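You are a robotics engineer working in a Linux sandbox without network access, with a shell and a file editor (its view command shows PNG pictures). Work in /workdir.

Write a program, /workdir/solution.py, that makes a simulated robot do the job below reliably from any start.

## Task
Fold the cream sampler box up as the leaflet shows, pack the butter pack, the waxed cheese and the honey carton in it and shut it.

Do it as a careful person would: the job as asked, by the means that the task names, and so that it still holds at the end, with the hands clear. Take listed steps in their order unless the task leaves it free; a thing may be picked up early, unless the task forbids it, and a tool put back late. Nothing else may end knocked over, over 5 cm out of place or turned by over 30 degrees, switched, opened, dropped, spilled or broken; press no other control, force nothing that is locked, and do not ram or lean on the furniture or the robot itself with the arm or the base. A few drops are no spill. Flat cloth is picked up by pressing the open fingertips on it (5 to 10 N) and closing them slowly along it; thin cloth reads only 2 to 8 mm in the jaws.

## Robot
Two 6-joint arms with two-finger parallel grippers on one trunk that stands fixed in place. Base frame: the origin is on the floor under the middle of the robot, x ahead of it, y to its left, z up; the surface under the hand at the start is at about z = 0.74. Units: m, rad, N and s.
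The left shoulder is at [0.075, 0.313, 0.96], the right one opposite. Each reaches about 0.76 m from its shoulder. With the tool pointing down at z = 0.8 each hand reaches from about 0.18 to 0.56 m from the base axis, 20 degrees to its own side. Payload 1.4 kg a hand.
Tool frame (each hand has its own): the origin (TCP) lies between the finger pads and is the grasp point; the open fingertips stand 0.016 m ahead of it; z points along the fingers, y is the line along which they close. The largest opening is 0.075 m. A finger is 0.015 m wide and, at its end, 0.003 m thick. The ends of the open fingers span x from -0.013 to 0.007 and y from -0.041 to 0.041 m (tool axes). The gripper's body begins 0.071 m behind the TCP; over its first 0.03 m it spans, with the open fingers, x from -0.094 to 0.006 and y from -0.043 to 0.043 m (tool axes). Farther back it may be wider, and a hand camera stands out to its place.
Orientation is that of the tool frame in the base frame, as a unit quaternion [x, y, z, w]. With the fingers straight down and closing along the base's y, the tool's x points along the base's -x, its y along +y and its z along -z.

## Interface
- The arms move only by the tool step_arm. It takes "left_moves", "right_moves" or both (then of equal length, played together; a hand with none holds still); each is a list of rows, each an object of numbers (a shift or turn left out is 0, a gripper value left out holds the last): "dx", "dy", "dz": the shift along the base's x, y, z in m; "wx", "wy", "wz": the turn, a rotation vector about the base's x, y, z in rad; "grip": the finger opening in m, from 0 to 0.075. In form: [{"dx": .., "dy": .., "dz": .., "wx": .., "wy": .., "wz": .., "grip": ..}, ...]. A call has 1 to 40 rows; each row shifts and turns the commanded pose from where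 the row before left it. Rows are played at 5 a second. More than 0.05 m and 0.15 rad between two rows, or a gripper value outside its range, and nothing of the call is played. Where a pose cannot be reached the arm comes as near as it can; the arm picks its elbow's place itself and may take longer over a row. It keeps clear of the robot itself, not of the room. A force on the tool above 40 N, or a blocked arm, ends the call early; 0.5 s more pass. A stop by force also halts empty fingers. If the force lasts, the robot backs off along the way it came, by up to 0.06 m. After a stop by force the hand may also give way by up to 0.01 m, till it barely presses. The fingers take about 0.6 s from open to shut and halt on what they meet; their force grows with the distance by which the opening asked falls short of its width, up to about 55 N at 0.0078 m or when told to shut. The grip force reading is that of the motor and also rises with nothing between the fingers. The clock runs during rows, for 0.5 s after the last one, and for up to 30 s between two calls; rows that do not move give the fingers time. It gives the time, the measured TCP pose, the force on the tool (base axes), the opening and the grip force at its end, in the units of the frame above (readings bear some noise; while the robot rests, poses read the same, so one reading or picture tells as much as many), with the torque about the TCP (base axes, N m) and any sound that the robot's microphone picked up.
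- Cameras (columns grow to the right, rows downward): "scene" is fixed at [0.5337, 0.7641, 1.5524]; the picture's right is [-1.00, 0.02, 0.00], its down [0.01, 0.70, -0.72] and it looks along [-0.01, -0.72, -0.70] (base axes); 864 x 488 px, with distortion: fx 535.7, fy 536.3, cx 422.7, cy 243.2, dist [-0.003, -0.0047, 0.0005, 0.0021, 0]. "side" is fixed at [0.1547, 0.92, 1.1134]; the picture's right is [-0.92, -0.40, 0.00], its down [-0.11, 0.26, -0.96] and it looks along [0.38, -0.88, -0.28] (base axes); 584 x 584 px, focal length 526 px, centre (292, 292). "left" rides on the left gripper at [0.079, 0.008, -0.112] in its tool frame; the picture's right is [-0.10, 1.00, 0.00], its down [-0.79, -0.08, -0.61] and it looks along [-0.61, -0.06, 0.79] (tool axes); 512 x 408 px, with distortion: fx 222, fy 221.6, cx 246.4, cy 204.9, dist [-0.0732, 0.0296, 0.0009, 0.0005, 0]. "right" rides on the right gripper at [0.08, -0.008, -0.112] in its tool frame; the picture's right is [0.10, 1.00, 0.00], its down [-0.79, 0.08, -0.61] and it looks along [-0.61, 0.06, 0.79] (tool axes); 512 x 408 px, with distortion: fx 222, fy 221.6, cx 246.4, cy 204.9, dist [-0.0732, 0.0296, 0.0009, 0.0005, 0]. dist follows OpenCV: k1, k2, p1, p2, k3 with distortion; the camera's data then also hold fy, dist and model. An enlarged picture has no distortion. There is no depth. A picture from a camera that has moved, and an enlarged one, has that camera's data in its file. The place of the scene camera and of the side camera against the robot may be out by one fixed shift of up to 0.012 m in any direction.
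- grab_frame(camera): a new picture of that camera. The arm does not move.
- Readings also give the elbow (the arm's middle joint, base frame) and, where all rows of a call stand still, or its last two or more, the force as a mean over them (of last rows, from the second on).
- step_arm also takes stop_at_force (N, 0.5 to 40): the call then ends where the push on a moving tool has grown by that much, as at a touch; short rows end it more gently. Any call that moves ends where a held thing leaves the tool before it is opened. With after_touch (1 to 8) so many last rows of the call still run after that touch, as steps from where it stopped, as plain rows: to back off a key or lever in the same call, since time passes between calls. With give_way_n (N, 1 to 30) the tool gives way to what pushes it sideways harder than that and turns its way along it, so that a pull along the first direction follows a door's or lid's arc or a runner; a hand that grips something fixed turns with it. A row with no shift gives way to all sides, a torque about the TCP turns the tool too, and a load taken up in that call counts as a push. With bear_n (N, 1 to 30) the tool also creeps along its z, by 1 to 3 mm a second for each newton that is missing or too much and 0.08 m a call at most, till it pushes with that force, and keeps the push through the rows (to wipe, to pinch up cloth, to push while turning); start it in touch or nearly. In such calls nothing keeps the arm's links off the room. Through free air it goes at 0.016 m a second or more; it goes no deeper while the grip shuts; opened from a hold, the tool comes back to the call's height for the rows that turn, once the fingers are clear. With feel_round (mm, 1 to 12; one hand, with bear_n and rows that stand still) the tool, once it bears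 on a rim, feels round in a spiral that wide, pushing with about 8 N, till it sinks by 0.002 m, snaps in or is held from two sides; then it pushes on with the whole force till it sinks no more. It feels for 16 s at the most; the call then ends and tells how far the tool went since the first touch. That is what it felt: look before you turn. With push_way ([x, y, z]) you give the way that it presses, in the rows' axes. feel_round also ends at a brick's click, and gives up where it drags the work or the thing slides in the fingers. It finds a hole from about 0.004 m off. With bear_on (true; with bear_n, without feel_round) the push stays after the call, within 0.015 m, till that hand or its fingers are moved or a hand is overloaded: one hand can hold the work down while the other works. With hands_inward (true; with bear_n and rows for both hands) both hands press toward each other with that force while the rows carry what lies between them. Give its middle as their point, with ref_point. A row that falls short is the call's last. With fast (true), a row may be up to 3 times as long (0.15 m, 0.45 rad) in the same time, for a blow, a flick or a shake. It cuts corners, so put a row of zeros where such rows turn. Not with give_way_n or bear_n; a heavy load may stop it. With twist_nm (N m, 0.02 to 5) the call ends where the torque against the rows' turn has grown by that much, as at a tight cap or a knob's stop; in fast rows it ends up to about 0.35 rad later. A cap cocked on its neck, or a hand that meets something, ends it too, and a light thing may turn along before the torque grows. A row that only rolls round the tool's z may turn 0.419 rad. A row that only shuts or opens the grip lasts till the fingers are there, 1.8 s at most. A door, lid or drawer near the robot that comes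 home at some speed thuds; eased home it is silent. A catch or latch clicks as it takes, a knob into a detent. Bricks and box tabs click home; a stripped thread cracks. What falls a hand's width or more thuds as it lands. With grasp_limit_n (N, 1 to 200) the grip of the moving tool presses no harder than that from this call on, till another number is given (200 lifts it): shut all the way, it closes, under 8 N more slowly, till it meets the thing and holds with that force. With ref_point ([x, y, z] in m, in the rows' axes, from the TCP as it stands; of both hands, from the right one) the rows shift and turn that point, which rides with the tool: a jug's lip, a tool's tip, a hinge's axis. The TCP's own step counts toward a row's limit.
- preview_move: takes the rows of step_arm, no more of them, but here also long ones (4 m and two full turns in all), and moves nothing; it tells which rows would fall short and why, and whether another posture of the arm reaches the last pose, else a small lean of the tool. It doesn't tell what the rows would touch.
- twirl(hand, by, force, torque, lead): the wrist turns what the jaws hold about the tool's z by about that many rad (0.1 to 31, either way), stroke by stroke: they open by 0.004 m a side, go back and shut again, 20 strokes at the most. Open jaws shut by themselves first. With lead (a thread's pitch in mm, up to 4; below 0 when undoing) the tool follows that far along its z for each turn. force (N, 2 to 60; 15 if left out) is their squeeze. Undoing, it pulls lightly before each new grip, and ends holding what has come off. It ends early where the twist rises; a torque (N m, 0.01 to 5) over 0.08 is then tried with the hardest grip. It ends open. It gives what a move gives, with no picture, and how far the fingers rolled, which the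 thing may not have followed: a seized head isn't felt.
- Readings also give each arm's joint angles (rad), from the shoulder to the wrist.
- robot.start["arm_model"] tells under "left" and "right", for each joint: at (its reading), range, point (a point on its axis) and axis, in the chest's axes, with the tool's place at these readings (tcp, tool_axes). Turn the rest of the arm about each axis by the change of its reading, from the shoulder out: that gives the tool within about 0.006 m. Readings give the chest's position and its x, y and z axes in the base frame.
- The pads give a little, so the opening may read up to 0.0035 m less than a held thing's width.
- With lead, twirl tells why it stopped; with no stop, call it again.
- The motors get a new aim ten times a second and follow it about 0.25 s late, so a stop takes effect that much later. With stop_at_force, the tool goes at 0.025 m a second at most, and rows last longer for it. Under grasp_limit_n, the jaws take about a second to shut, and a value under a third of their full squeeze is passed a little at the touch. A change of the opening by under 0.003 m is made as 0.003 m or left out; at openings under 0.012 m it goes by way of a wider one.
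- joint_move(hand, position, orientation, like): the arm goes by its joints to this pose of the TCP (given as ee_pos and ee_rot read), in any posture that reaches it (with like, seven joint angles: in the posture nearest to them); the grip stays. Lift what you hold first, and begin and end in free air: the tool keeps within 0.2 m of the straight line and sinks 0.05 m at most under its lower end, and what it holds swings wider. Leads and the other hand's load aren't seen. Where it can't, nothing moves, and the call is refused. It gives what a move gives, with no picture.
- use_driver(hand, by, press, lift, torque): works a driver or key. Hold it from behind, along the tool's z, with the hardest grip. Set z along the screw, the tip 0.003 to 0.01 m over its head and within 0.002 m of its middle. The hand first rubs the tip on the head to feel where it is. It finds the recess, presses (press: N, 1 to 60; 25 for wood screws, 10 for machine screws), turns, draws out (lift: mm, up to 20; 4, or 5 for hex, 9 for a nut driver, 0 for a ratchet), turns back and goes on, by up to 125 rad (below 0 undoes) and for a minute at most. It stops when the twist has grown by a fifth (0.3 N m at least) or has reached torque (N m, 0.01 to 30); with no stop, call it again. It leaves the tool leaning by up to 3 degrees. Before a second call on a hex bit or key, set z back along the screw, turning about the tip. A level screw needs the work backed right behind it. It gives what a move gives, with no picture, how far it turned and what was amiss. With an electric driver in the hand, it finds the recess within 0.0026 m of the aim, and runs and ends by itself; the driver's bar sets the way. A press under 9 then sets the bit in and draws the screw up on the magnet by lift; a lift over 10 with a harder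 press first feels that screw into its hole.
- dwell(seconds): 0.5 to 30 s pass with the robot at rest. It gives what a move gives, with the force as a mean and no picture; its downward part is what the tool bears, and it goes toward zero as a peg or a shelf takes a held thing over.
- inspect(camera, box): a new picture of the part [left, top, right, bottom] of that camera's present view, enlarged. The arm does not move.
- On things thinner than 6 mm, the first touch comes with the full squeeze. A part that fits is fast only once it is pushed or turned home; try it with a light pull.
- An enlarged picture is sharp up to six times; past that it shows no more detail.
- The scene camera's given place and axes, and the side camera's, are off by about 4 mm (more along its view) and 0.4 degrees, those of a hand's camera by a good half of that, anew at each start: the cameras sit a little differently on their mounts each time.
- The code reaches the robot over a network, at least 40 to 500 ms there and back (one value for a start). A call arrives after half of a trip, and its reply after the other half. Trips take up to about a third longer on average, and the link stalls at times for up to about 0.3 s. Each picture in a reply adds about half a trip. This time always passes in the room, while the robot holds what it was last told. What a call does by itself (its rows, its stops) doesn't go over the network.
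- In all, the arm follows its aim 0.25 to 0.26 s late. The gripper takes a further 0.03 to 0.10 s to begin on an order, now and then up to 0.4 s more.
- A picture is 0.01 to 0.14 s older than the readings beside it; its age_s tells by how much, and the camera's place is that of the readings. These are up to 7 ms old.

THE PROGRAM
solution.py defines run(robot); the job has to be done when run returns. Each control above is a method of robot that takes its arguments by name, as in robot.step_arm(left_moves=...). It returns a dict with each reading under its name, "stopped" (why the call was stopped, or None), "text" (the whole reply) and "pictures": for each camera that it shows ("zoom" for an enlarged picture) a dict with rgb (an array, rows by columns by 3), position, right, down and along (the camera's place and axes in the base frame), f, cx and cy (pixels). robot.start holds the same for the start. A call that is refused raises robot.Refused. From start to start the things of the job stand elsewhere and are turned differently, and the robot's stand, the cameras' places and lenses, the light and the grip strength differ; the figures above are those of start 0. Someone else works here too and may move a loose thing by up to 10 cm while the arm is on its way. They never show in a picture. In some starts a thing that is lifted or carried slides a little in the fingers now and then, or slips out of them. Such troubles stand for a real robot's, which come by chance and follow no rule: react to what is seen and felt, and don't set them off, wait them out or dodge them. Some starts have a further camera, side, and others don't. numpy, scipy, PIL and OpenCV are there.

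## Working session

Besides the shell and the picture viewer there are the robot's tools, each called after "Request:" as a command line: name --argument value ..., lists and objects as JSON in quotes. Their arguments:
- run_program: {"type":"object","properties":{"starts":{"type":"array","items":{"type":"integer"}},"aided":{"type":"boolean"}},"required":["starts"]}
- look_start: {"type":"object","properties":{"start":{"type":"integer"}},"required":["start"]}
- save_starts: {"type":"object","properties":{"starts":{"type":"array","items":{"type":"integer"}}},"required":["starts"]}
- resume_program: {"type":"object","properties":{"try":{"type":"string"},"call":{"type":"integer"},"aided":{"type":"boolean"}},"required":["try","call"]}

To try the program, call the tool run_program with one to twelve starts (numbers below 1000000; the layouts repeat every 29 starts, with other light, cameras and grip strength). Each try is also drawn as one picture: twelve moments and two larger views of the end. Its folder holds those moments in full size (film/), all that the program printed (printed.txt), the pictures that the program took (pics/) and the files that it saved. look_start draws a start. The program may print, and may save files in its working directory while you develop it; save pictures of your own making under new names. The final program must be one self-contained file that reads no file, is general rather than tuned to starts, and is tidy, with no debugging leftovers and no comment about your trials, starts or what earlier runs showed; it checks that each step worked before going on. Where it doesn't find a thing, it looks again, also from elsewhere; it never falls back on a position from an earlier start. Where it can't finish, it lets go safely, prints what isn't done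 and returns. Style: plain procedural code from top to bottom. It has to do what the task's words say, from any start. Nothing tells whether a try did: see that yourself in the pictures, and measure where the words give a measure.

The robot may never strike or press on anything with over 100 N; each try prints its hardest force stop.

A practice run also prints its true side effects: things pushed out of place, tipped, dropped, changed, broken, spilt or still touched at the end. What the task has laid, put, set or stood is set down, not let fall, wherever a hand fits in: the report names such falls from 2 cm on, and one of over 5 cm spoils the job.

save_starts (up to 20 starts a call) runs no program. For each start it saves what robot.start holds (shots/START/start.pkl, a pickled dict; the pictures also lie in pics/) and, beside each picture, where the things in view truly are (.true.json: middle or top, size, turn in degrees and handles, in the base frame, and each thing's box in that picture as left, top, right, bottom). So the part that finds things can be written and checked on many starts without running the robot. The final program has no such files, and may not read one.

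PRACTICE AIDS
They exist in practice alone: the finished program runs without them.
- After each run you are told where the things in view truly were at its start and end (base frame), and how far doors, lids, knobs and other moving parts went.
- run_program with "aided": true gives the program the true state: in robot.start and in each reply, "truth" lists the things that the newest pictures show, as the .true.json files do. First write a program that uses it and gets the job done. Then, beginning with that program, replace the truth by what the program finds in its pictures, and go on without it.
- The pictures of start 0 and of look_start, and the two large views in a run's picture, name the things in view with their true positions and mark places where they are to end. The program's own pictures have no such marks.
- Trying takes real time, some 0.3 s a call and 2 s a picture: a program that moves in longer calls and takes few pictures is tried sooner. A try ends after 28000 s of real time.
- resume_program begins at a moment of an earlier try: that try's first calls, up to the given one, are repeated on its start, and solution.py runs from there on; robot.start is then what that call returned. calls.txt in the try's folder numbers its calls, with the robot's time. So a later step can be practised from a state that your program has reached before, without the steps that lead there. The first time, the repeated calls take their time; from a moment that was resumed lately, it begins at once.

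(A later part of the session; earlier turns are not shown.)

```bash
cd /workdir; cat w/s2.py; cat w/show.py
```

```text
from steps import *
def over(x,h,o,e,L,top=175,key=None,wait=2,F=8,r=None,a0=10):
    r=r or L-.010; w=[]
    for a in np.linspace(a0,130,13):
        c,s=cs(a); w.append(P(o+r*(e*c+Z*s),F=(Z*c-e*s)*5 if a>40 else -e*3+Z*4))
    x.go(**{h:w}); x.st('130',[h],key)
    w=[]
    for a in np.linspace(140,top,4):
        c,s=cs(a); w.append(P(o+r*(e*c+Z*s)+Z*.004,F=(Z*c-e*s)*F))
    x.go(**{h:w+[P()]}); None
    x.go(**{h:[P()]*(wait*5)}); None
    w=[]
    for a in np.linspace(top,70,5):
        c,s=cs(a); w.append(P(o+r*(e*c+Z*s),F=[0,0,0]))
    x.go(**{h:w+[P(o+e*(L+.02)+Z*(L+.02))]})
    x.st('rest',[],key)
def flap2(x):
    e=x.B@[1,0,0]; key=['fl','lid','bw']; R=across(e); p=x.W(-63,0,35); o=x.W(240,0,0); L=.0415
    x.go(right=[P(p+Z*.08,R,.04,[0,0,0]),P(p),P(g=0),P(),P()],left=[P(o+e*(L+.03)+Z*.06,lean(e,40,across(e)),0,[0,0,0])])
    x.go(right=[P(p+Z*.012,lean(e,-6,R),F=Z*1),P()]); x.st('lifted',H,key); x.zoom('side',x.W(100,0,20),.25)
    x.go(left=[P(o+e*(L+.02)+Z*.008),P(o+e*(L-.016)+Z*.008)],v=.015); x.st('under',['left'],key)
    x.go(right=[P(p,R,F=[0,0,0]),P(g=.04),P(),P(),P(p+Z*.09)]); x.st('down',['left'],key)
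    hold(x,'right',x.W(170,0,0),lean(-e,25,across(e)),F=20); x.st('held',H,key); x.zoom('side',o,.12)
    over(x,'left',o,e,L,key=key,a0=20); x.zoom('side',o,.12)
    unhold(x,'right')
def over(x,h,o,e,L,key=None,wait=2,T=8,r=None,steps=((35,50,65),(80,95),(110,125),(140,155),(170,175))):
    r=r or L-.010
    for A in steps:
        w=[]
        for a in A:
            c,s=cs(a); w.append(P(o+r*(e*c+Z*s)+Z*.002,F=(Z*c-e*s)*T))
        x.go(**{h:w}); x.st(str(a),[h],key)
    x.go(**{h:[P(F=-14*Z-2*e)]+[P()]*(wait*5)}); None
    w=[]
    for a in np.linspace(175,70,5):
        c,s=cs(a); w.append(P(o+r*(e*c+Z*s),F=[0,0,0]))
    x.go(**{h:w+[P(o+e*(L+.02)+Z*(L+.02))]})
    x.st('rest',[],key)
def wing2(x,h):
    s=sg(h); k=other(h); e=x.B@[0,s,0]; o=x.W(190,s*97.3,0); key=['Lw','Rw','lid','bw']; L=.042; R=across(e); p=x.W(35,-s*101.5,33)
    x.go(**{k:[P(p+Z*.09,R,.04,[0,0,0]),P(p),P(g=0),P(),P()],h:[P(o+e*(L+.03)+Z*.08,lean(e,45,R),0,[0,0,0])]})
    x.go(**{k:[P(p+Z*.018,lean(e,-3,R),F=Z*1),P()]}); x.st('lifted',[k],key); x.zoom('side',x.W(100,0,20),.25)
    x.go(**{h:[P(o+e*(L+.02)+Z*.007),P(o+e*(L-.013)+Z*.007)]},v=.015)
    x.go(**{k:[P(p,R,F=[0,0,0]),P(g=.04),P(),P(),P(p+Z*.1)]}); x.st('down',[h],key)
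    hold(x,k,x.W(178,-s*35,0),lean(-e,15,R),F=20); x.st('held',H,key)
    x.setframe(); o=x.W(190,s*97.3,0)
    over(x,h,o,e,L,key=key,T=5.5,steps=((35,50,65),(80,95,110,125),(140,155,170,175))); x.zoom('side',o,.15)
    unhold(x,k); x.setframe()
def set_lid(x,top=65):
    e=x.B@[1,0,0]; key=['fl','lid','bw']; R=across(e); p=x.W(-63,0,35); o=x.W(66.5,0,0); L=.215; r=L-.022
    x.go(right=[P(p+Z*.08,R,.04,[0,0,0]),P(p),P(g=0),P(),P()],left=[P(o+e*(L+.03)+Z*.06,lean(e,50,R),0,[0,0,0])])
    x.go(right=[P(p+Z*.014,lean(e,-7,R),F=Z*1),P()]); x.st('lifted',[],key)
    x.go(left=[P(o+e*(L+.02)+Z*.008),P(o+e*r+Z*.008)],v=.015)
    def at(a): c,s=cs(a); return P(o+r*(e*c+Z*s),lean(e,np.interp(a,[10,60],[50,60]),R),F=(Z*c-e*s)*1)
    x.go(right=[P(p,R,F=[0,0,0]),P(F=-6*Z)],left=[at(5),at(10)]); x.st('down',H,key)
    x.go(left=[at(a) for a in np.linspace(15,top,8)]+[P()]*3); x.st('top',H,key); x.zoom('side',x.W(100,0,80),.25)
    x.go(left=[at(a) for a in np.linspace(top,12,6)]+[P(o+e*(L+.03)+Z*.04,F=[0,0,0])],right=[P(F=[0,0,0])]); x.st('rest',[],key)
    x.go(right=[P(g=.04),P(),P(),P(p+Z*.1)]); x.setframe(); x.st('free',[],key)
def fold(x,h,o,e,L,ph,T,lk=20):
    k=other(h); R=across(e); key=['Lw','Rw','lid','bw','fl']
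    x.go(**{h:[P(o+e*(L+.03)+Z*.08,lean(e,45,R),0,[0,0,0]),P(o+e*(L+.025)+Z*.008)]})
    x.go(**{h:[P(o+e*(L-.013)+Z*.007)]},v=.015)
    d=ph-x.W(66.5,x.L(ph)[1],0); r=np.linalg.norm(d); U=d/r; o2=ph-d
    def at(a): c,s=cs(a); return o2+r*(U*c+Z*s)
    x.go(**{k:[P(at(50)+Z*.03,lean(-e,lk,R),0,[0,0,0])]+[P(at(a)) for a in (50,40,30,20,10)]})
    x.go(**{k:[P(ph+Z*.003,F=-3*Z),P(F=-20*Z)]},v=.008,df=6); x.st('held',H,key)
    over(x,h,o,e,L,key=key,T=T,steps=((35,50,65),(80,95,110,125),(140,155,170,175)))
    x.go(**{k:[P(F=[0,0,0])]+[P(at(a)) for a in (10,20,30,40,50)]+[P(at(50)+Z*.04)]},df=8); x.st('free',[],key); x.zoom('side',o+Z*.03,.2); x.setframe()
def over(x,h,o,e,L,key=None,T=7,wait=2,**kw):
    def at(d,z): return o+e*d/1000+Z*z/1000
    if L==.0415:
        x.go(**{h:[P(at(26,20),F=T*(.8*Z-.3*e)),P(at(16,30),F=T*(.55*Z-.7*e)),P(at(-2,33),F=T*(.15*Z-e)),P()]},v=.008); x.st('across',[h],key)
        x.go(**{h:[P(at(15,35),F=[0,0,0]),P(at(50,50))]},df=6); x.st('rest',[],key); return
    x.go(**{h:[P(at(26,20),F=T*(.8*Z-.3*e)),P(at(16,30),F=T*(.55*Z-.7*e))]},v=.008); None
    x.go(**{h:[P(at(0,33),F=T*(.15*Z-e)),P(at(-20,28),F=-T*e),P()]},v=.008); x.st('across',[h],key)
    x.go(**{h:[P(at(-28,16),F=T*(-.7*Z-.6*e)),P(at(-30,5),F=-12*Z-2*e)]+[P()]*(wait*5)},v=.008); None
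    x.go(**{h:[P(at(-26,18),F=[0,0,0]),P(at(-10,32)),P(at(15,38)),P(at(50,65))]},df=6); x.st('rest',[],key)
def pliers(x,h):
    s=sg(h); k=other(h); R=across(x.B@[0,1,0]); key=['Lbe','Rbe','Ls','Rs']
    hold(x,k,x.W(-15,-s*55,0),lean(x.B@[0,-s,0],20,R),F=15)
    x.go(**{h:[P(x.W(100,s*87,110),R,.052,[0,0,0]),P(x.W(100,s*87,22))]})
    x.go(**{h:[P(x.W(60,s*87,22),F=x.B@[-2,0,0]),P(x.W(28,s*87,22)),P()]},v=.012); x.st('pushed',[h],key)
    x.go(**{h:[P(x.W(22,s*99,22),g=0,F=[0,0,0])]+[P()]*8},v=.004); x.st('shut',[h],key)
    x.go(**{h:[P(x.W(28,s*87,22),g=.052),P(x.W(70,s*87,22)),P(x.W(70,s*87,120))]},v=.015); x.st('rest',[h],key)
    unhold(x,k); x.setframe()
def pack(x,h,name,v,along,slide=0,N=5):
    t=thing(x,name); p=np.r_[t['centre'][:2],.74+.012]; yb=np.degrees(np.arctan2(x.B[1,0],x.B[0,0]))
    b=yb+(90 if along else 0); b=(b+90)%180-90
    if abs(b)>60: b=-sg(h)*abs(b) if abs(abs(b)-90)<1e-6 else (b if b*sg(h)<0 else b-180*np.sign(b))
    a=t['yaw'] if name[0]!='w' else 0; per=180 if name[0]=='b' else 90
    a=(a-b+per/2)%per-per/2+b if name[0]=='b' else (a+45)%90-45
    q=x.W(3,v,15.5)-(x.B@[.015,-.007,0] if h=='left' else 0); x.log(name,a,b)
    x.go(**{h:[P(p+Z*.12,yawR(a),.075,[0,0,0]),P(p)]})
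    x.go(**{h:P(g=0)},grasp_limit_n=N); x.go(**{h:[P(),P()]}); x.st("grip",[h],[])
    f=x.r[h+'_contact_force'][2]
    x.go(**{h:[P(p+Z*.13),P(q+Z*.125,yawR(b)),P(q+Z*.05),P()]}); x.log('  w',x.r[h+'_contact_force'][2]-f,x.L(np.array(thing(x,name)['centre'])),x.L(x.tip(h)))
    w=x.r[h+'_width']; q2=q+x.B@[0,slide/1000,0]
    x.go(**{h:[P(q+Z*.01),P(q),P(q2),P()]},v=.008)
    x.go(**{h:[P(g=min(w+.014,.075)),P(),P(),P(q2+Z*.12)]},grasp_limit_n=200); t=thing(x,name); x.log('  at',x.L(np.array(t['centre'])),t['yaw'])
def lidpt(x,b,l,r,n=0):
    c,s=cs(b); c2,s2=cs(b+l); return x.W(66.5+51.3*c+r*c2+n*s2,0,1.5+51.3*s+r*s2-n*c2)
def close(x):
    e=x.B@[1,0,0]; R=across(e); p=x.W(-63,0,35); key=['fl','lid','bw','Lw','Rw','Lbe','Rbe']
    x.go(right=[P(p+Z*.1,R,.03,[0,0,0]),P(p),P(g=0),P(),P(F=-5*Z)],left=[P(x.W(280,0,120),lean(e,55,R),0,[0,0,0]),P(x.W(270,0,20))])
    x.go(left=P(x.W(218,0,20)))
    def at(b,l,T=1.5): c,s=cs(b+l); return P(lidpt(x,b,l,100,3),lean(e,np.interp(b+l,[60,150],[55,15]),R),F=T*(Z*c-e*s)-e*1.5*min(b/60,1))
    for A in (((5,28),(20,28),(35,28)),((50,28),(65,30),(80,32)),((88,36),(90,45))):
        x.go(left=[at(*a) for a in A]); x.st(str(A[-1]),['left'],key)
    x.zoom('side',x.W(0,0,60),.2)
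    x.go(right=[P(g=.03,F=[0,0,0]),P(),P(),P(p+Z*.03-e*.005),P(x.W(-90,0,60),lean(-e,30,R),0),P(x.W(-71,0,35))])
    for A in (((90,55),(88,65)),((86,75),(86,80)),((88,88),(90,92))):
        x.go(left=[at(*a) for a in A]+[P()],v=.01); x.st(str(A[-1]),['left'],key); x.zoom('side',x.W(0,0,50),.15)
    x.go(left=[P(F=-8*Z-3*e),P(),P()]); x.st('press',['left'],key)
    x.go(left=[P(F=[0,0,0]),P(x.W(0,0,200))],right=[P(),P(x.W(-120,0,120))],v=.015); x.st('free',[],key); x.zoom('side',x.W(0,0,50),.15)
    x.done(x.rb.dwell(seconds=10)); x.st('later',[],key)
def close(x):
    e=x.B@[1,0,0]; R=across(e); p=x.W(-63,0,35); key=['fl','lid','bw','Lw','Rw','Lbe','Rbe']; d=-e*.012
    x.go(right=[P(p+Z*.1,R,.03,[0,0,0]),P(p),P(g=0),P(),P(F=-5*Z)],left=[P(x.W(280,0,120),lean(e,55,R),0,[0,0,0]),P(x.W(270,0,20))])
    x.go(left=P(x.W(205,0,20)))
    def at(b,l,r,T=1.5,U=0,t=55): c,s=cs(b+l); return P(lidpt(x,b,l,r,3)+d,lean(e,t,R),F=T*(Z*c-e*s)+U*Z)
    x.go(left=[at(0,l,90) for l in (30,50,70,90,105,70)]+[at(0,50,60,0),at(0,60,40,0)]); x.st('pre',['left'],key)
    for A in (((5,70,40,1,3),(15,65,40,1,4),(30,60,40,1,3)),((50,55,40,2,2),(70,50,40,2,1),(88,45,40,2))):
        x.go(left=[at(*a) for a in A],v=.015); x.st(str(A[-1]),['left'],key)
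    x.zoom('side',x.W(0,0,60),.2)
    x.go(left=[at(75,30,40,0),at(75,30,85,0),at(88,42,85,2,t=50)]); x.st('re',['left'],key)
    x.go(right=[P(g=.03,F=[0,0,0]),P(),P(),P(p+Z*.03-e*.005),P(x.W(-90,0,60),lean(-e,35,R),0),P(x.W(-71,0,35))])
    for A in (((90,55),(88,65)),((86,75),(86,80)),((88,88),(90,92))):
        x.go(left=[at(*a,85,2,t=30) for a in A]+[P()],v=.01); x.st(str(A[-1]),['left'],key); x.zoom('side',x.W(0,0,50),.15)
    x.go(left=[P(F=-8*Z-3*e),P(),P()]); x.st('press',['left'],key)
    x.go(left=[P(F=[0,0,0]),P(x.W(0,0,200))],right=[P(),P(x.W(-120,0,120))],v=.015); x.st('free',[],key); x.zoom('side',x.W(0,0,50),.15)
    x.done(x.rb.dwell(seconds=10)); x.st('later',[],key)
def tilt_tray(x,top=58):
    e=x.B@[1,0,0]; R=across(e); p=x.W(-63,0,35); key=['fl','lid','bw']; o=x.W(66.5,0,1.5); ax=np.cross(Z,e)
    x.go(right=[P(p+Z*.1,R,.03,[0,0,0]),P(p),P(g=0),P(),P(F=-5*Z)],left=[P(x.W(190,0,150),lean(e,15,R),0,[0,0,0]),P(x.W(178,0,50))])
    x.go(left=[P(x.W(182,0,10),F=-3*Z),P(x.W(182,0,3),F=-15*Z)],v=.01); x.st('held',H,key)
    def at(a,F=3): Q=rot(ax,a); return P(o+Q@(p-o),Q@R,F=Q@Z*F*.3-Z*F)
    x.go(right=[at(a) for a in np.linspace(5,top,8)]+[P()]*3); x.st('top',H,key); x.zoom('side',x.W(60,0,60),.22)
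    x.go(right=[at(a,0) for a in np.linspace(top,30,4)])
    x.go(right=[at(a,0) for a in (30,20,10,0,0)],left=[P(F=[0,0,0]),P(x.W(180,0,40)),P(x.W(165,0,80)),P(x.W(140,0,130)),P(x.W(140,0,180))],v=.02,df=8); x.st('rest',[],key)
def close(x):
    e=x.B@[1,0,0]; R=across(e); p=x.W(-63,0,35); key=['fl','lid','bw','Lw','Rw','Lbe','Rbe']; d=-e*.012; r=55
    x.go(right=[P(F=-5*Z)],left=[P(x.W(280,0,190),lean(e,55,R),0,[0,0,0]),P(x.W(240,0,40))])
    def at(b,l,r,T=1.5,U=0,t=55): c,s=cs(b+l); return P(lidpt(x,b,l,r,3)+d,lean(e,t,R),F=T*(Z*c-e*s)-U*e)
    x.go(left=[at(22,15,r,0)]); x.st('pre',['left'],key)
    for A in (((35,20,r),(50,22,r)),((65,25,r,2),(80,28,r,2),(90,30,r,2,1))):
        x.go(left=[at(*a) for a in A],right=P(F=-5*Z+2*e),v=.015); x.st(str(A[-1]),['left'],key)
    x.zoom('side',x.W(0,0,60),.2)
    x.go(left=at(60,22,r,0),right=P(F=[0,0,0])); x.setframe()
    x.go(right=[P(g=.03,F=[0,0,0]),P(),P(),P(p+Z*.04),P(x.W(-62,0,65),lean(-e,35,R),0),P(x.W(-62,0,54),F=-3*Z),P(F=-15*Z)],v=.015)
    for A in (((75,25),(90,30),(90,42)),((90,55),(90,65)),((90,72),(90,78)),((90,85),(90,93))):
        x.go(left=[at(*a,r,2.5,2,t=np.interp(a[1],[30,70],[55,30])) for a in A]+[P()],right=P(F=-15*Z+2*e),v=.01); x.st(str(A[-1]),H,key); x.zoom('side',x.W(0,0,50),.15)
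    x.go(left=[P(F=-12*Z-4*e),P(),P()]); x.st('press',['left'],key)
    x.go(left=[P(F=[0,0,0]),P(x.W(20,0,180))],right=[P(F=[0,0,0]),P(x.W(-120,0,120))],v=.015,df=8); x.st('free',[],key); x.zoom('side',x.W(0,0,50),.15)
    x.done(x.rb.dwell(seconds=10)); x.st('later',[],key)
def close(x):
    e=x.B@[1,0,0]; R=across(e); p=x.W(-63,0,35); key=['fl','lid','bw','Lw','Rw','Lbe','Rbe']; d=-e*.010; r=70
    x.go(right=[P(p+Z*.1,R,.03,[0,0,0]),P(p),P(g=0),P(),P(F=-5*Z)],left=[P(x.W(290,0,120),lean(e,55,R),0,[0,0,0]),P(x.W(280,0,22))])
    x.go(left=P(x.W(195,0,18)))
    def at(b,l,r,T=1.5,U=0,t=55): c,s=cs(b+l); return P(lidpt(x,b,l,r,3)+d,lean(e,t,R),F=T*(Z*c-e*s)-U*e)
    for A in (((20,0,90,1),(35,0,80,1),(50,0,r,1)),((65,0,r),(80,0,r),(90,10,r,2),(90,25,r,3))):
        x.go(left=[at(*a) for a in A],right=P(F=-5*Z+2*e),v=.015); x.st(str(A[-1]),['left'],key)
    x.zoom('side',x.W(0,0,60),.2)
    x.go(left=at(85,22,r,1),right=P(F=[0,0,0]))
    x.go(right=[P(g=.025,F=[0,0,0]),P(),P(),P(p+Z*.03),P(x.W(-100,0,60),lean(-e,25,R),0),P(x.W(-80,0,12)),P(x.W(-78,0,0),F=-3*Z),P(F=-12*Z)],v=.012); x.st('stop',H,key)
    x.go(left=[at(90,30,r,2,1),at(90,42,r,2,1)],v=.01); x.setframe()
def tuck(x):
    e=x.B@[1,0,0]; R=across(e); key=['fl','lid','bw','Lw','Rw']; d=-e*.010; r=66
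    def at(b,l,r,T=1.5,U=0,t=55): c,s=cs(b+l); return P(lidpt(x,b,l,r,3)+d,lean(e,np.interp(l,[30,70],[55,42]),R),F=T*(Z*c-e*s)-U*e)
    x.go(left=[at(90,45,r,2),at(90,58,r,2)],v=.01); x.st('58',['left'],key)
    x.go(right=[P(F=[0,0,0]),P(x.W(-110,0,30)),P(x.W(-105,0,72),lean(-e,12,R))],v=.015,df=8)
    x.go(left=[at(90,64,r,2)],right=P(x.W(-92,0,70)),v=.005); x.st('by',H,key); x.zoom('side',x.W(0,0,50),.15)
    x.go(right=[P(x.W(-75,0,62),F=1.5*e),P(x.W(-55,0,58),F=3.5*e),P()],left=P(F=-2*Z-3*e),v=.006); x.st('push',H,key); x.zoom('side',x.W(0,0,50),.15)
    x.go(left=[at(90,82,r,3,2),P()],v=.005); x.st('82',H,key)
    x.go(right=[P(x.W(-90,0,75),F=[0,0,0]),P(x.W(-90,0,30),lean(-e,25,R)),P(x.W(-76,0,10)),P(x.W(-74,0,0),F=-3*Z),P(F=-12*Z)],v=.012); x.st('stop',['left'],key)
    x.go(left=[at(90,92,r,5,1),P()],v=.005); x.st('92',['left'],key)
    x.go(left=[P(F=-10*Z-2*e),P(),P()]); x.st('press',['left'],key)
    x.go(left=[P(F=[0,0,0]),P(x.W(20,0,180))],right=[P(F=[0,0,0]),P(x.W(-120,0,120))],v=.015,df=8); x.st('free',[],key); x.zoom('side',x.W(0,0,50),.15)
    x.done(x.rb.dwell(seconds=20)); x.st('later',[],key)
import sys,glob,cv2,numpy as np,os
d=sorted(glob.glob('/workdir/runs/*'))[-1] if len(sys.argv)<2 or sys.argv[1]=='-' else glob.glob(f'/workdir/runs/{int(sys.argv[1]):03d}_*')[0]
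print(d)
if os.path.exists(d+'/log.txt'): print(open(d+'/log.txt').read())
fs=[f for f in sorted(glob.glob(d+'/pics/*.png')) if not os.path.basename(f).startswith('000')]
if len(sys.argv)>2: fs=[f for f in fs if int(os.path.basename(f).split('_')[0]) in map(int,sys.argv[2:])]
if os.path.exists('/workdir/w/a.png'): os.remove('/workdir/w/a.png')
if fs:
    Hh=400 if len(fs)<=6 else 300; rows=[[]]; Wd=1600
    for f in fs:
        im=cv2.imread(f); im=cv2.resize(im,(int(im.shape[1]*Hh/im.shape[0]),Hh),interpolation=cv2.INTER_AREA); cv2.putText(im,os.path.basename(f)[:-4],(3,15),0,.5,(0,255,0),2)
        if sum(i.shape[1] for i in rows[-1])+im.shape[1]>Wd: rows.append([])
        rows[-1].append(im)
    rows=[np.hstack(r) for r in rows]; Wd=max(r.shape[1] for r in rows)
    cv2.imwrite('/workdir/w/a.png',np.vstack([np.pad(r,((0,0),(0,Wd-r.shape[1]),(0,0))) for r in rows]))
```

```bash
cd /workdir; cat w/steps.py; python w/show.py 59 | head -80; tail -30 runs/059_start0/calls.txt
```

```text
from lib import *
Z=np.array([0,0,1.])
def cs(a): return np.cos(np.radians(a)),np.sin(np.radians(a))
def rot(ax,d): return Rot.from_rotvec(np.array(ax,float)/np.linalg.norm(ax)*np.radians(d)).as_matrix()
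def other(h): return H[1-H.index(h)]
def sg(h): return 1 if h=='left' else -1
def lean(e,t,R=DOWN):
    """tool top leans toward horizontal direction e by t degrees"""
    return rot(np.cross(Z,e),t)@R
def across(e):
    """fingers down, closing along e, camera toward the robot"""
    y=e if e[1]>0 else -e
    return np.c_[np.cross(y,-Z),y,-Z]
def outer(R,e,g): return TIP+[0,np.sign(R[:,1]@e)*g/2,0]
def hold(x,h,p,R,F=20):
    x.go(**{h:[P(p+Z*.1,R,0,[0,0,0]),P(p+Z*.012)]})
    x.go(**{h:[P(p+Z*.003,F=[0,0,-3]),P(F=[0,0,-F])]},v=.008,df=6)
def unhold(x,h,up=.1):
    p=x.ctip(h); x.go(**{h:[P(F=[0,0,0]),P(p+Z*up)]},df=8)
def bite(x,h,o,e,L,top=38,N=12,T=5,t0=8,roll=.8,FH=20,pitch=0,key=None,g=.05):
    """friction lift. o hinge point on table, e outward, L panel length"""
    R0=rot(e,pitch*-np.sign(e[1]))@across(e); R=lean(e,t0,R0); off=outer(R,e,g); k=other(h)
    x.go(**{h:[P(o+e*(L+.013)+Z*.07,R,g,[0,0,0],off),P(o+e*(L+.013)+Z*.01,off=off)]})
    x.go(**{h:[P(o+e*(L+.013),F=-3*Z,off=off),P(o+e*(L-.003),F=-6*e-3.5*Z,off=off),P(off=off)]},v=.006)
    p=x.tip(h,off); x.log('  seat',(p-o)@e*1000-L*1000,(p[2]-.74)*1000)
    x.go(**{h:P(p,F=-N*e-4*Z,off=off),k:P(F=.6*N*e-FH*Z)})
    p=x.tip(h,off); x.log('  seat',(p-o)@e*1000-L*1000,(p[2]-.74)*1000)
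    w=[]
    w.append(P(p,F=-N*e-Z,off=off)); arc=np.cumsum([0,.001,.002,.002,.003,.003,.004,.004]+[.005]*30); arc=np.degrees(arc/L)
    for i,a in enumerate(list(arc[arc<top])+[top]):
        c,s=cs(a); r=e*c+Z*s; c,s=cs(a*.6); rf=e*c+Z*s; t=Z*c-e*s
        w.append(P(p+L*(r-e),lean(e,t0-roll*a,R0),F=-N*rf+t*min(T,1+i*.9)*np.interp(a,[18,35],[1,.4]),off=off))
    x.go(**{h:w},df=6)
    x.st('bitten',[h],key)
    p=x.ctip(h,off)
    x.go(**{h:[P(F=[0,0,0],off=off),P(p+e*.025+Z*.005,lean(e,t0,R0),off=off)],k:P(F=-FH*Z)},df=6)
    x.st('rest',[],key)
def wedge(x,h,o,e,L,top=140,T=3.5,t0=40,t1=45,r=None,pitch=0,key=None,g=.07,back=60,wait=2):
    R0=rot(e,pitch*-np.sign(e[1]))@across(e); R=lean(e,t0,R0); off=outer(R,e,g); r=r or L-.011
    x.go(**{h:[P(o+e*(L+.018)+Z*.025,R,g,[0,0,0],off),P(o+e*(L+.018)+Z*.004,off=off)]})
    x.go(**{h:[P(o+e*(r-.002)+Z*.003,F=-2*e,off=off),P(off=off)]},v=.007)
    x.st('under',[h],key); x.log('  tipz',(x.tip(h,off)[2]-.74)*1000)
    w=[]
    for a in np.linspace(10,top,14):
        c,s=cs(a); tt=t0+(t1-t0)*np.clip((a-70)/50,0,1)
        w.append(P(o-e*.003+r*(e*c+Z*s),lean(e,tt,R0),F=(Z*c-e*s)*T if a>40 else -e*T+Z*T*.7,off=off))
    x.go(**{h:w+[P(off=off)]*(1+wait*5)})
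    x.st('over',[h],key)
    w=[]
    for a in np.linspace(top,back,5):
        c,s=cs(a); w.append(P(o-e*.003+r*(e*c+Z*s),lean(e,t0+(t1-t0)*np.clip((a-70)/50,0,1),R0),F=[0,0,0],off=off))
    x.go(**{h:w+[P(o+e*(L+.02)+Z*(L+.02),off=off)]})
    x.st('rest',[],key)
def side(x,h):
    s=sg(h); e=x.B@[0,s,0]; o=x.W(0,s*101.5,0); k=other(h); key=['Ls' if s>0 else 'Rs']
    hold(x,k,x.W(0,-s*45,0),lean(-e,22,across(e)))
    bite(x,h,o,e,.051,key=key,top=36,roll=.6)
    wedge(x,h,o,e,.051,key=key)
def ear(x,h,f,top=160,sa=72,s0=.014):
    s=sg(h); e=x.B@[0,s,0]; U=x.B@[f,0,0]; c,sn=cs(sa); d=e*c+Z*sn; n=Z*c-e*sn
    o=x.W(f*63,s*101.5,0)+d*s0; R=lambda a: lean(e,np.interp(a,[40,130],[40,0]),across(e))
    def at(a): c,s=cs(a); return o+np.interp(a,[60,130],[.047,.040])*(U*c+n*s)-n*np.interp(a,[-30,0,90],[.0,0,0])
    def ff(a): c,s=cs(a); return 1.2*(n*c-U*s)
    p=at(0)+e*.022
    x.go(**{h:[P(p+e*.03+Z*.06,R(0),0,[0,0,0]),P(p)]})
    for A in ([0,10,20,30,40,50],[60,70,80,90,100],list(range(110,top+1,10))+[top]*3):
        x.go(**{h:[P(at(a),R(a),F=ff(a)) for a in A]})
        x.st('ear %d'%A[-1],[h])
    x.go(**{h:[P(at(a),R(max(a,120)),F=[0,0,0]) for a in np.linspace(top,top-60,4)]+[P(at(top-60)+Z*.07)]})
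    x.st('ear rest',[])
def ear(x,h,f,top=150,sa=80,s0=.027,r=.028):
    s=sg(h); e=x.B@[0,s,0]; U=x.B@[f,0,0]; c,sn=cs(sa); d=e*c+Z*sn; n=Z*c-e*sn
    o=x.W(f*63,s*101.5,1.5)+d*s0
    def at(a): c,s=cs(a); return o+r*(U*c+n*s)
    def R(a): c,s=cs(a); X=-(U*c+n*s); return np.c_[X,np.cross(-d,X),-d]
    a0=0 if f>0 else 28
    p=at(0)+e*.004
    q=x.ctip(h); x.go(**{h:[P(p+d*.07,R(a0),.035,[0,0,0])]},w=.14); x.go(**{h:[P(p),P(g=0),P(),P()]},v=.02)
    x.st('pinched',[h])
    for A in ([15,30,45,60],list(np.linspace(70,top,8))+[top]*4):
        x.go(**{h:[P(at(a),R(max(a,a0))) for a in A]})
        x.st('ear %d'%A[-1],[h])
    x.go(**{h:[P(at(a),R(a)) for a in np.linspace(top,85,6)]+[P(g=.025),P(),P(at(85)+Z*.06)]})
    x.st('ear rest',[])
    return R
def thing(x,name): return [t for t in x.truth if t['name'].startswith(name)][0]
def yawR(a): return rz(a)@DOWN
def move_item(x,h,p,a,q,b,up=.008):
    p=np.r_[p[:2],.748]; q=np.r_[q[:2],.749]
    x.go(**{h:[P(p+Z*.1,yawR(a),.075,[0,0,0]),P(p)]})
    x.go(**{h:P(g=0)},grasp_limit_n=6); x.go(**{h:[P(),P()]}); x.st('grip',[h],[]); x.log(x.r[h+'_finger_force'])
    x.go(**{h:[P(p+Z*up),P(q+Z*up,yawR(b)),P(q)]},v=.02)
    x.go(**{h:[P(g=.075),P(),P(),P(q+Z*.1)]},grasp_limit_n=200)
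def turn_box(x,h,c1,da):
    s=sg(h); e=x.B@[0,s,0]; R=lean(e,5,across(e)); p=x.W(-35,s*103.5,26)
    x.go(**{h:[P(p+Z*.08+e*.008,R,.04,[0,0,0]),P(p+e*.008),P(p,g=.02),P(g=0),P(),P()]})
    w=[P(x.c+(c1-x.c)*t+rz(da*t)@(p-x.c),rz(da*t)@R) for t in np.linspace(0,1,10)]
    x.go(**{h:w+[P(),P(g=.03),P(),P(),P(w[-1][0]+Z*.09+rz(da)@e*.008)]})
    x.setframe(); x.log('box',x.c,np.degrees(np.arctan2(x.B[1,0],x.B[0,0])),x.c*1000-c1*1000)
def front(x):
    h='right'; e=x.B@[-1,0,0]; o=x.W(-66.5,0,0); key=['fw','wt','iw']
    hold(x,'left',x.W(5,15,0),lean(-e,33,across(e)))
    bite(x,h,o,e,.105,key=key,top=26,roll=.7,T=4)
def roll(x):
    h='right'; e=x.B@[-1,0,0]; o=x.W(-66.5,0,0); R0=across(e); L=.105; r=.093
    x.go(right=[P(o+e*(L+.02)+Z*.03,lean(e,40,R0),0,[0,0,0]),P(o+e*(L+.02)+Z*.006),P(o+e*r+Z*.005)],v=.015)
    x.st('under',[h])
    for A in (range(10,61,10),(70,80,90)):
        w=[]
        for a in A:
            c,s=cs(a); t=Z*c-e*s; w.append(P(o+r*(e*c+Z*s)-t*.004,F=3*t))
        x.go(right=w); x.st('up',[h])
    x.pic('left')
    o2=o+Z*.052
    for A in ((10,20,30),(40,50,60),(70,80,90)):
        w=[]
        for a in A:
            c,s=cs(a); t=-Z*s-e*c; w.append(P(o2+.043*(Z*c-e*s)-t*.003,lean(e,np.interp(a,[20,90],[40,5]),R0),F=6*t-2*Z))
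        x.go(right=w+[P()],v=.01); x.st('roll',[h]); x.zoom('side',o2,.12)
def raise_front(x):
    h='right'; e=x.B@[-1,0,0]; o=x.W(-66.5,0,1.5); R0=across(e); key=['fw','wt','iw','Ls','Rs','Lfe','Rfe']
    def D(a): c,s=cs(a); return e*c+Z*s
    def at(f,a,r=.028): return o+.053*D(f)+r*D(a)
    R=lean(e,45,R0); g=.04; off=outer(R,e,g)
    x.go(right=[P(o+e*.125+Z*.03,R,g,[0,0,0],off),P(o+e*.12+Z*.006,off=off),P(at(0,20,.03)-Z*.004,off=off)],v=.012)
    x.go(right=[P(at(0,45),g=0),P(),P()],v=.006); x.st('pinched',[h],key)
    for A in ((10,20,30),(40,50,60),(70,80,90,90)):
        x.go(right=[P(at(f,45+f*.68),lean(e,45-f*.68,R0),F=-1*Z-e*1) for f in A]); x.st('up',[h],key)
    x.zoom('side',o+Z*.04,.12)
    x.go(right=[P(at(f,45+f*.68),lean(e,45-f*.68,R0),F=[0,0,0]) for f in (75,60,50)]+[P(g=.03),P(),P(at(50,80,.075))]); x.st('rest',[h],key)
def roll(x):
    h='right'; e=x.B@[-1,0,0]; o=x.W(-66.5,0,1.5); R0=across(e); key=['fw','wt','iw','Ls','Rs','Lfe','Rfe']
    def D(a): c,s=cs(a); return e*c+Z*s
    def at(f,a,r=.04): return o+.053*D(f)+r*D(a)+.005*D(a-90)
    x.go(right=[P(at(45,80,.075)+e*.03,lean(e,30,R0),0),P(at(45,80)+e*.025)])
    g=.06
    for A in (((45,80,0),(60,100,1.5),(75,118,3),(90,135,4)),((90,150,5),(90,165,6),(90,180,6))):
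        x.go(right=[P(at(f,a),lean(e,np.interp(a,[110,170],[30,0]),R0),F=T*D(a+90)) for f,a,T in A]+[P()],v=.008); x.st('roll',[h],key); x.zoom('side',o+Z*.04,.12)
    p=x.ctip(h)
    def inner(g): return TIP+[0,-np.sign(R0[:,1]@e)*g/2,0]
    x.go(right=[P(p+e*gg/2,g=gg) for gg in (.015,.03,.045,.06)]+[P()]); x.st('open',[h],key)
    for A in (((195,.058),(210,.054),(225,.046)),((240,.036),(255,.026),(270,.016))):
        x.go(right=[P(at(90,a,.036)+e*gg/2,g=gg,F=-Z*5*max(0,-cs(a)[0])) for a,gg in A]+[P()],v=.005); x.st('down',[h],key); x.zoom('side',o+Z*.04,.12)
    r=x.go(right=[P(o+Z*.016-e*.004,g=0),P(),P(),P()]); x.st('shut',[h],key); x.log(r['text'][-300:])
    x.go(right=[P(g=.03),P(),P(),P(o+Z*.12)]); x.st('rest',[h],key); x.zoom('side',o+Z*.04,.12)
def lock(x):
    h='right'; e=x.B@[-1,0,0]; o=x.W(-66.5,0,1.5); R0=across(e); key=['fw','wt','iw','Ls','Rs','Lfe','Rfe']
    def at(th,r=.037): c,s=cs(th); return o+Z*(.053-r*s)-e*(.007+r*c)
    for A in (((0,.058,8),(12,.054,11),(25,.050,13)),((35,.044,13),(45,.038,13),(55,.032,12)),((65,.025,10),(75,.018,8))):
        r=x.go(right=[P(at(th)+e*gg/2,g=gg,F=-Z*T) for th,gg,T in A]+[P()],v=.005); x.st('down',[h],key)
    r=x.go(right=[P(o+Z*.016-e*.004,g=0,F=-Z*5),P(),P(),P()]); x.st('shut',[h],key); x.log(r['text'][-200:]); x.zoom('side',o+Z*.04,.12)
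    x.go(right=[P(g=.03,F=[0,0,0]),P(),P(),P(o+Z*.12)]); x.st('rest',[h],key); x.zoom('side',o+Z*.04,.12)
def flatten(x,h,o,e,L,top=172,key=None,wait=3,g=.07,F=8,t0=40):
    """wedge under a raised panel and carry it over until it lies on its parent"""
    R0=across(e); R=lean(e,t0,R0); off=outer(R,e,g); r=L-.010
    x.go(**{h:[P(o+e*(L+.018)+Z*.025,R,g,[0,0,0],off),P(o+e*(L+.018)+Z*.004,off=off)]})
    x.go(**{h:[P(o+e*(r-.002)+Z*.003,F=-2*e,off=off),P(off=off)]},v=.007)
    x.st('under',[h],key)
    w=[]
    for a in np.linspace(10,130,13):
        c,s=cs(a); w.append(P(o-e*.003+r*(e*c+Z*s),F=(Z*c-e*s)*5 if a>40 else -e*4+Z*4,off=off))
    x.go(**{h:w}); x.st('130',[h],key)
    w=[]
    for a in np.linspace(140,top,4):
        c,s=cs(a); w.append(P(o+r*(e*c+Z*s)+Z*.004,F=(Z*c-e*s)*F,off=off))
    x.go(**{h:w+[P(off=off)]*(1+wait*5)}); x.st('flat',[h],key)
    w=[]
    for a in np.linspace(top,70,5):
        c,s=cs(a); w.append(P(o+r*(e*c+Z*s),F=[0,0,0],off=off))
    x.go(**{h:w+[P(o+e*(L+.02)+Z*(L+.02),off=off)]})
    x.st('rest',[],key)
def flatten(x,h,o,e,L,top=175,key=None,wait=3,F=8,t0=40):
    R0=across(e); R=lean(e,t0,R0); r=L-.010
    x.go(**{h:[P(o+e*(L+.018)+Z*.025,R,0,[0,0,0]),P(o+e*(L+.018)+Z*.005)]})
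    x.go(**{h:[P(o+e*(r-.002)+Z*.004,F=-2*e),P()]},v=.007)
    x.st('under',[h],key)
    w=[]
    for a in np.linspace(10,130,13):
        c,s=cs(a); w.append(P(o+r*(e*c+Z*s),F=(Z*c-e*s)*5 if a>40 else -e*4+Z*4))
    x.go(**{h:w}); x.st('130',[h],key)
    w=[]
    for a in np.linspace(140,top,4):
        c,s=cs(a); w.append(P(o+r*(e*c+Z*s)+Z*.004,F=(Z*c-e*s)*F))
    x.go(**{h:w+[P()]}); x.st('flat',[h],key)
    x.go(**{h:[P()]*(wait*5)}); x.st('flat',[h],key)
    w=[]
    for a in np.linspace(top,70,5):
        c,s=cs(a); w.append(P(o+r*(e*c+Z*s),F=[0,0,0]))
    x.go(**{h:w+[P(o+e*(L+.02)+Z*(L+.02))]})
    x.st('rest',[],key)
def flap(x):
    e=x.B@[1,0,0]; o=x.W(240,0,0); key=['fl','lid','bw']
    hold(x,'right',x.W(175,0,0),lean(-e,42,across(e)),F=26)
    bite(x,'left',o,e,.0415,key=key,top=40,roll=.5,N=16,T=9,FH=26)
    x.zoom('side',o,.12)
    flatten(x,'left',o,e,.0415,key=key)
    x.zoom('side',o,.12)
def flap(x):
    e=x.B@[1,0,0]; o=x.W(240,0,0); key=['fl','lid','bw']; h='left'
    hold(x,"right",x.W(-10,0,0),lean(-e,15,across(e)),F=20)
    bite(x,h,x.W(66.5,0,0),e,.215,key=key,top=28,roll=.8,N=12,T=2.5,FH=20)
    x.zoom('side',o,.15)
    R=lean(e,40,across(e)); L=.0415; r=L-.010
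    x.go(left=[P(o+e*(L+.02)+Z*.04,R,0,[0,0,0]),P(o+e*(L+.02)+Z*.006),P(o+e*(r-.004)+Z*.005)],v=.015); x.st('under',[h],key)
    unhold(x,'right'); 
    x.go(right=P(x.W(180,0,100)))
    x.go(right=[P(x.W(180,0,30)),P(x.W(180,0,5),F=-3*Z),P(F=-22*Z)],left=[P(),P(F=2*Z),P(o+e*r+Z*.01,F=5*Z-3*e)],v=.01,df=6); x.st('pressed',H,key)
    x.zoom('side',o,.15)
    for A in ((25,40,55,70),(85,100,115,130)):
        w=[]
        for a in A:
            c,s=cs(a); w.append(P(o+r*(e*c+Z*s),F=(Z*c-e*s)*6))
        x.go(left=w); x.st('%d'%a,[h],key)
    w=[]
    for a in np.linspace(140,175,4):
        c,s=cs(a); w.append(P(o+r*(e*c+Z*s)+Z*.004,F=(Z*c-e*s)*9))
    x.go(**{h:w+[P()]}); x.st('flat',[h],key)
    x.go(**{h:[P()]*15}); x.st('flat',[h],key); x.zoom('side',o,.12)
    w=[]
    for a in np.linspace(175,70,5):
        c,s=cs(a); w.append(P(o+r*(e*c+Z*s),F=[0,0,0]))
    x.go(**{h:w+[P(o+e*(L+.02)+Z*(L+.02))]})
    x.st('rest',[],key)
def carry_box(x,h,p,R,c1,da):
    x.go(**{h:[P(p+Z*.09,R,.04,[0,0,0]),P(p),P(g=0),P(),P()]})
    w=[P(x.c+(c1-x.c)*t+rz(da*t)@(p-x.c),rz(da*t)@R) for t in np.linspace(0,1,10)]
    x.go(**{h:w+[P(),P(g=.03),P(),P(),P(w[-1][0]+Z*.09)]})
    x.setframe(); x.log('box',x.c*1000,np.degrees(np.arctan2(x.B[1,0],x.B[0,0])),x.c*1000-c1*1000)
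def wing(x,h):
    s=sg(h); e=x.B@[0,s,0]; o=x.W(183,s*97.3,0); k=other(h); key=['Lw' if s>0 else 'Rw','lid']
    hold(x,k,x.W(178,-s*55,0),lean(-e,22,across(e)))
    bite(x,h,o,e,.042,key=key,top=40,roll=.6,t0=12)
    flatten(x,h,o,e,.042,key=key)
    x.zoom('side',o,.12)
def bite(x,h,o,e,L,N=17,t0=12,t1=4,FH=28,key=None,g=.05,zc=.024,FC=5):
    R0=across(e); R=lean(e,t0,R0); off=outer(R,e,g); k=other(h)
    x.go(**{h:[P(o+e*(L+.013)+Z*.07,R,g,[0,0,0],off),P(o+e*(L+.013)+Z*.01,off=off)]})
    x.go(**{h:[P(o+e*(L+.013),F=-3*Z,off=off),P(o+e*(L-.003),F=-6*e-3.5*Z,off=off),P(off=off)]},v=.006)
    p=x.tip(h,off)
    x.go(**{h:P(p-e*.004,F=-N*e-4*Z,off=off),k:P(F=FC*e-FH*Z)})
    p=x.tip(h,off); x.log('  seat',round((p-o)@e*1000-L*1000,1),round((p[2]-.74)*1000,1))
    w=[P(p,F=-N*e-Z,off=off)]+[P(p+Z*zc*t,lean(e,t0+(t1-t0)*t,R0),F=-N*e,off=off) for t in np.linspace(0,1,7)]
    c,s=cs(45); q=p+L*(e*c+Z*s-e)
    w+=[P(p+(q-p)*.5+Z*zc*.5,F=-N*.7*e-2*Z,off=off),P(q,F=-N*.35*e-2*Z,off=off),P(q,F=[0,0,0],off=off)]
    x.go(**{h:w},df=7); x.st('bitten',[h],key)
    x.go(**{h:[P(q+Z*.03,off=off),P(o+e*(L+.02)+Z*.06,R,off=off)],k:P(F=-20*Z)},df=6)
    x.st('rest',[],key)
def flatten(x,h,o,e,L,top=175,key=None,wait=3,F=8,t0=40,g=.06):
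    R=lean(e,t0,across(e)); r=L-.010; off=outer(R,e,g)
    x.go(**{h:[P(o+e*(L+.015)+Z*.03,R,g,[0,0,0],off),P(o+e*(L+.015)+Z*.01,off=off)]})
    x.go(**{h:[P(o+e*(L+.015)-Z*.002,F=-2*Z,off=off),P(off=off)]},v=.005)
    z0=x.tip(h,off)[2]-.74; x.log('  z0',round(z0*1000,1))
    o=o+Z*z0
    x.go(**{h:[P(o+e*(L+.015)+Z*.001,F=[0,0,0],off=off),P(o+e*(r-.004)+Z*.001,F=-3*e,off=off),P(off=off)]},v=.006)
    x.st('under',[h],key); x.log('  ',x.L(x.tip(h,off)))
    w=[]
    for a in np.linspace(10,130,13):
        c,s=cs(a); gg=np.interp(a,[50,110],[g,0]); w.append(P(o+r*(e*c+Z*s)-R[:,1]*np.sign(R[:,1]@e)*gg/2,g=gg,F=(Z*c-e*s)*5 if a>40 else -e*4+Z*4))
    x.go(**{h:w}); x.st('130',[h],key)
    w=[]
    for a in np.linspace(140,top,4):
        c,s=cs(a); w.append(P(o+r*(e*c+Z*s)+Z*.004,F=(Z*c-e*s)*F))
    x.go(**{h:w+[P()]}); x.st('flat',[h],key)
    x.go(**{h:[P()]*(wait*5)}); x.st('flat',[h],key)
    w=[]
    for a in np.linspace(top,70,5):
        c,s=cs(a); w.append(P(o+r*(e*c+Z*s),F=[0,0,0]))
    x.go(**{h:w+[P(o+e*(L+.02)+Z*(L+.02))]})
    x.st('rest',[],key)
def wing(x,h):
    s=sg(h); e=x.B@[0,s,0]; o=x.W(188,s*97.3,0); k=other(h); key=['Lw' if s>0 else 'Rw','lid']
    hold(x,k,x.W(184,-s*60,0),lean(-e,22,across(e)))
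    bite(x,h,o,e,.042,key=key)
    flatten(x,h,o,e,.042,key=key)
/workdir/runs/059_start0
136 held: box[1. 0.] 0 tilt14 L tip[272.6   0.1   4. ] err[-4.1 -0.1  3. ] F[ 1.2 -0.9 -1.2] w0 R tip[164.4   1.9   1.7] err[ 5.6 -1.9  1.3] F[-3.2 -0.8 22. ] w0 fl=24 bw=14
137 across: box[1. 0.] 0 tilt14 L tip[231.7   0.7  37.3] err[ 6.3 -0.7 -4.3] F[ 5.  -0.8 -0.2] w0 fl=106 bw=14
138 rest: box[1. 0.] 0 tilt14 fl=52 bw=14
139 free: box[-1. -0.] 0 fl=52 bw=14
box [292.  -1. 740.] 1.0 [ 2. -1.  0.]
147 held: box[ 0.9 -3. ] 0 tilt13 L tip[189.7 126.9   7. ] err[ 0.3 -0.6 -0. ] F[0.1 0.2 0.4] w0 R tip[169.7 -37.3  -0.2] err[2.3 2.3 3.2] F[ 3.   1.7 19.2] w0 Lw=23 Rw=2 bw=13 fl=52
149 across: box[ 0.9 -3. ] 0 tilt13 L tip[188.   71.7  30.8] err[ 2.   5.6 -2.8] F[0.1 4.2 0.7] w0 Lw=135 Rw=2 bw=13 fl=52
151 rest: box[ 0.9 -3. ] 0 tilt13 Rw=2 Lw=98 bw=13 fl=52
152 free: box[-1.1 -3. ] 0 Lw=98 Rw=2 bw=13 fl=52
157 held: box[1. 2.] 0 tilt13 L tip[169.   36.5   0.8] err[ 3.  -1.5  2.2] F[ 3.  -2.6 22.4] w0 R tip[ 190.1 -130.2    0.5] err[-0.1  3.9  6.5] F[ 0.5 -0.4 -1.4] w0 Rw=12 Lw=98 bw=13 fl=52
159 across: box[1. 2.] 0 tilt13 R tip[189.  -66.1  37. ] err[  1.  -11.2  -9. ] F[-1.1 -3.2  0.2] w0 Rw=124 Lw=98 bw=13 fl=52
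161 rest: box[1. 2.] 0 tilt13 Lw=98 Rw=97 bw=13 fl=52
162 free: box[-1.  2.] 0 Rw=97 Lw=98 bw=13 fl=52
box [373. -56. 740.] 89.00000000000001 [ 3. -6.  0.]
166 end: box[0. 0.] 0 Rs=89 wt=88 Rbe=95 iw=91 fw=89 bw=13 Lfe=90 Rw=97 Lbe=95 Ls=89 fl=52
butter -85.0 -91.0
170 grip: box[0. 0.] 0 L tip[440.9  25.   12.5] err[ 1.7 -0.3 -0.5] F[-0.4  0.4  0.4] w47 
  UNREACH left 0.269 [-12.    7.  140.5] [ 0.9  1.   0.6  1.5  1.5 -0.8]
  w -2.0 [ 6.  -0.9 67. ] [-12.4   6.7  67.2]
  at [ 5.  -0.9 19. ] 85.0
waxed 0 -1.0
176 grip: box[0. 0.] 0 L tip[426.3 -91.7  13.6] err[ 0.4 -2.9 -1.6] F[ 0.1  0.3 -0.5] w54 
  w -0.4 [ 4.  58.1 65. ] [-11.4  68.7  65.8]
  at [ 2. 55. 19.] -125.0
honey -9.0 -1.0
183 grip: box[0. 0.] 0 R tip[-261.6 -124.5   12.5] err[-0.2 -1.1 -0.5] F[-0.   0.2 -0.6] w54 
  w -0.5000000000000001 [  1.1 -62.   70. ] [  4.4 -59.6  68.3]
  at [  0. -60.  19.] 88.0
189 (50, 0, 70, 1): box[-1. -0.] 0 L tip[139.6  -1.   94.1] err[-2.9  1.  -1.6] F[ 2.1 -4.  -1.9] w0 lid=10 fl=52 Rw=97 Lw=98 bw=44
190 (90, 25, 70, 3): box[-1. -0.] 0 L tip[ 33.1   1.1 116.6] err[-3.5 -1.1  1. ] F[3.7 1.8 1.3] w0 lid=28 fl=51 bw=91 Rw=97 Lw=98 Rbe=95 Lbe=95
193 stop: box[-6.  -0.1] 0 L tip[ 41.8   1.2 118.4] err[ 1.6 -1.2  2.1] F[-0.7 -0.9  0.3] w0 R tip[-82.8   1.1  -2.3] err[ 4.8 -1.1  2.3] F[-0.3  0.6 13.1] w0 lid=17 fl=51 bw=90 Rw=97 Lw=98 Rbe=95 Lbe=95
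195 58: box[0. 0.] -0 L tip[10.7  2.  93.5] err[-8.5 -2.  -3.2] F[5.8 2.8 3.8] w0 lid=58 bw=91 fl=38 Rw=97 Lw=98
197 by: box[-7.   0.8] -2 L tip[ 1.   1.6 88.2] err[-2.5 -1.6 -3.7] F[2.2 1.5 2.5] w0 R tip[-92.8   1.6  70. ] err[ 0.8 -1.6 -0. ] F[-0.5  1.5  0.3] w0 lid=65 fl=42 bw=91 Rw=97 Lw=98
199 push: box[-7.   0.8] -2 L tip[ 2.2  1.5 91.8] err[-3.7 -1.5 -7.4] F[7.  0.9 5.5] w0 R tip[-65.4   1.2  54.5] err[10.4 -1.2  3.5] F[-6.4  1.  -0.9] w0 lid=60 fl=93 bw=91 Rw=97 Lw=98
201 82: box[-7.   0.8] -2 L tip[ 1.2  1.4 88.9] err[ -9.7  -1.4 -24. ] F[ 9.5  2.5 11.2] w0 R tip[-65.6   1.2  54.4] err[10.6 -1.2  3.6] F[-6.8  1.  -1.5] w0 lid=61 fl=93 bw=91 Rw=97 Lw=98
202 stop: box[-12.   -0.4] -2 L tip[-9.4  0.7 75.2] err[  0.9  -0.7 -10.3] F[3.7 0.9 5.4] w0 lid=79 fl=65 bw=91 Rw=97 Lw=98
203 92: box[-12.   -0.4] -2 L tip[-8.5  0.7 72.7] err[ -1.1  -0.7 -19.2] F[ 5.4  1.8 10.9] w0 lid=79 fl=65 bw=91 Rw=97 Lw=98
204 press: box[-12.   -0.4] -2 L tip[-8.7  1.4 71.3] err[ -0.8  -1.4 -17.8] F[ 5.7  0.2 15.6] w0 lid=79 fl=65 bw=91 Rw=97 Lw=98
205 free: box[-12.   -0.4] -2 fl=52 lid=51 Lw=98 Rw=97 bw=61
207 later: box[-12.   -0.4] -2 fl=52 lid=51 Lw=97 Rw=97 bw=60

178 419.6 s step_arm
179 421.9 s step_arm
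180 425.1 s step_arm
181 427.5 s step_arm
182 429.7 s step_arm
183 430.7 s step_arm
184 435.1 s step_arm
185 437.7 s step_arm
186 440.3 s step_arm
187 444.7 s step_arm
188 446.1 s step_arm
189 448.3 s step_arm
190 451.1 s step_arm
191 451.2 s inspect
192 452.2 s step_arm
193 457.0 s step_arm
194 458.6 s step_arm
195 460.0 s step_arm
196 462.4 s step_arm
197 463.6 s step_arm
198 463.7 s inspect
199 466.1 s step_arm
200 466.1 s inspect
201 468.0 s step_arm
202 471.6 s step_arm
203 472.9 s step_arm
204 474.3 s step_arm
205 477.1 s step_arm
206 477.2 s inspect
207 497.8 s dwell
```

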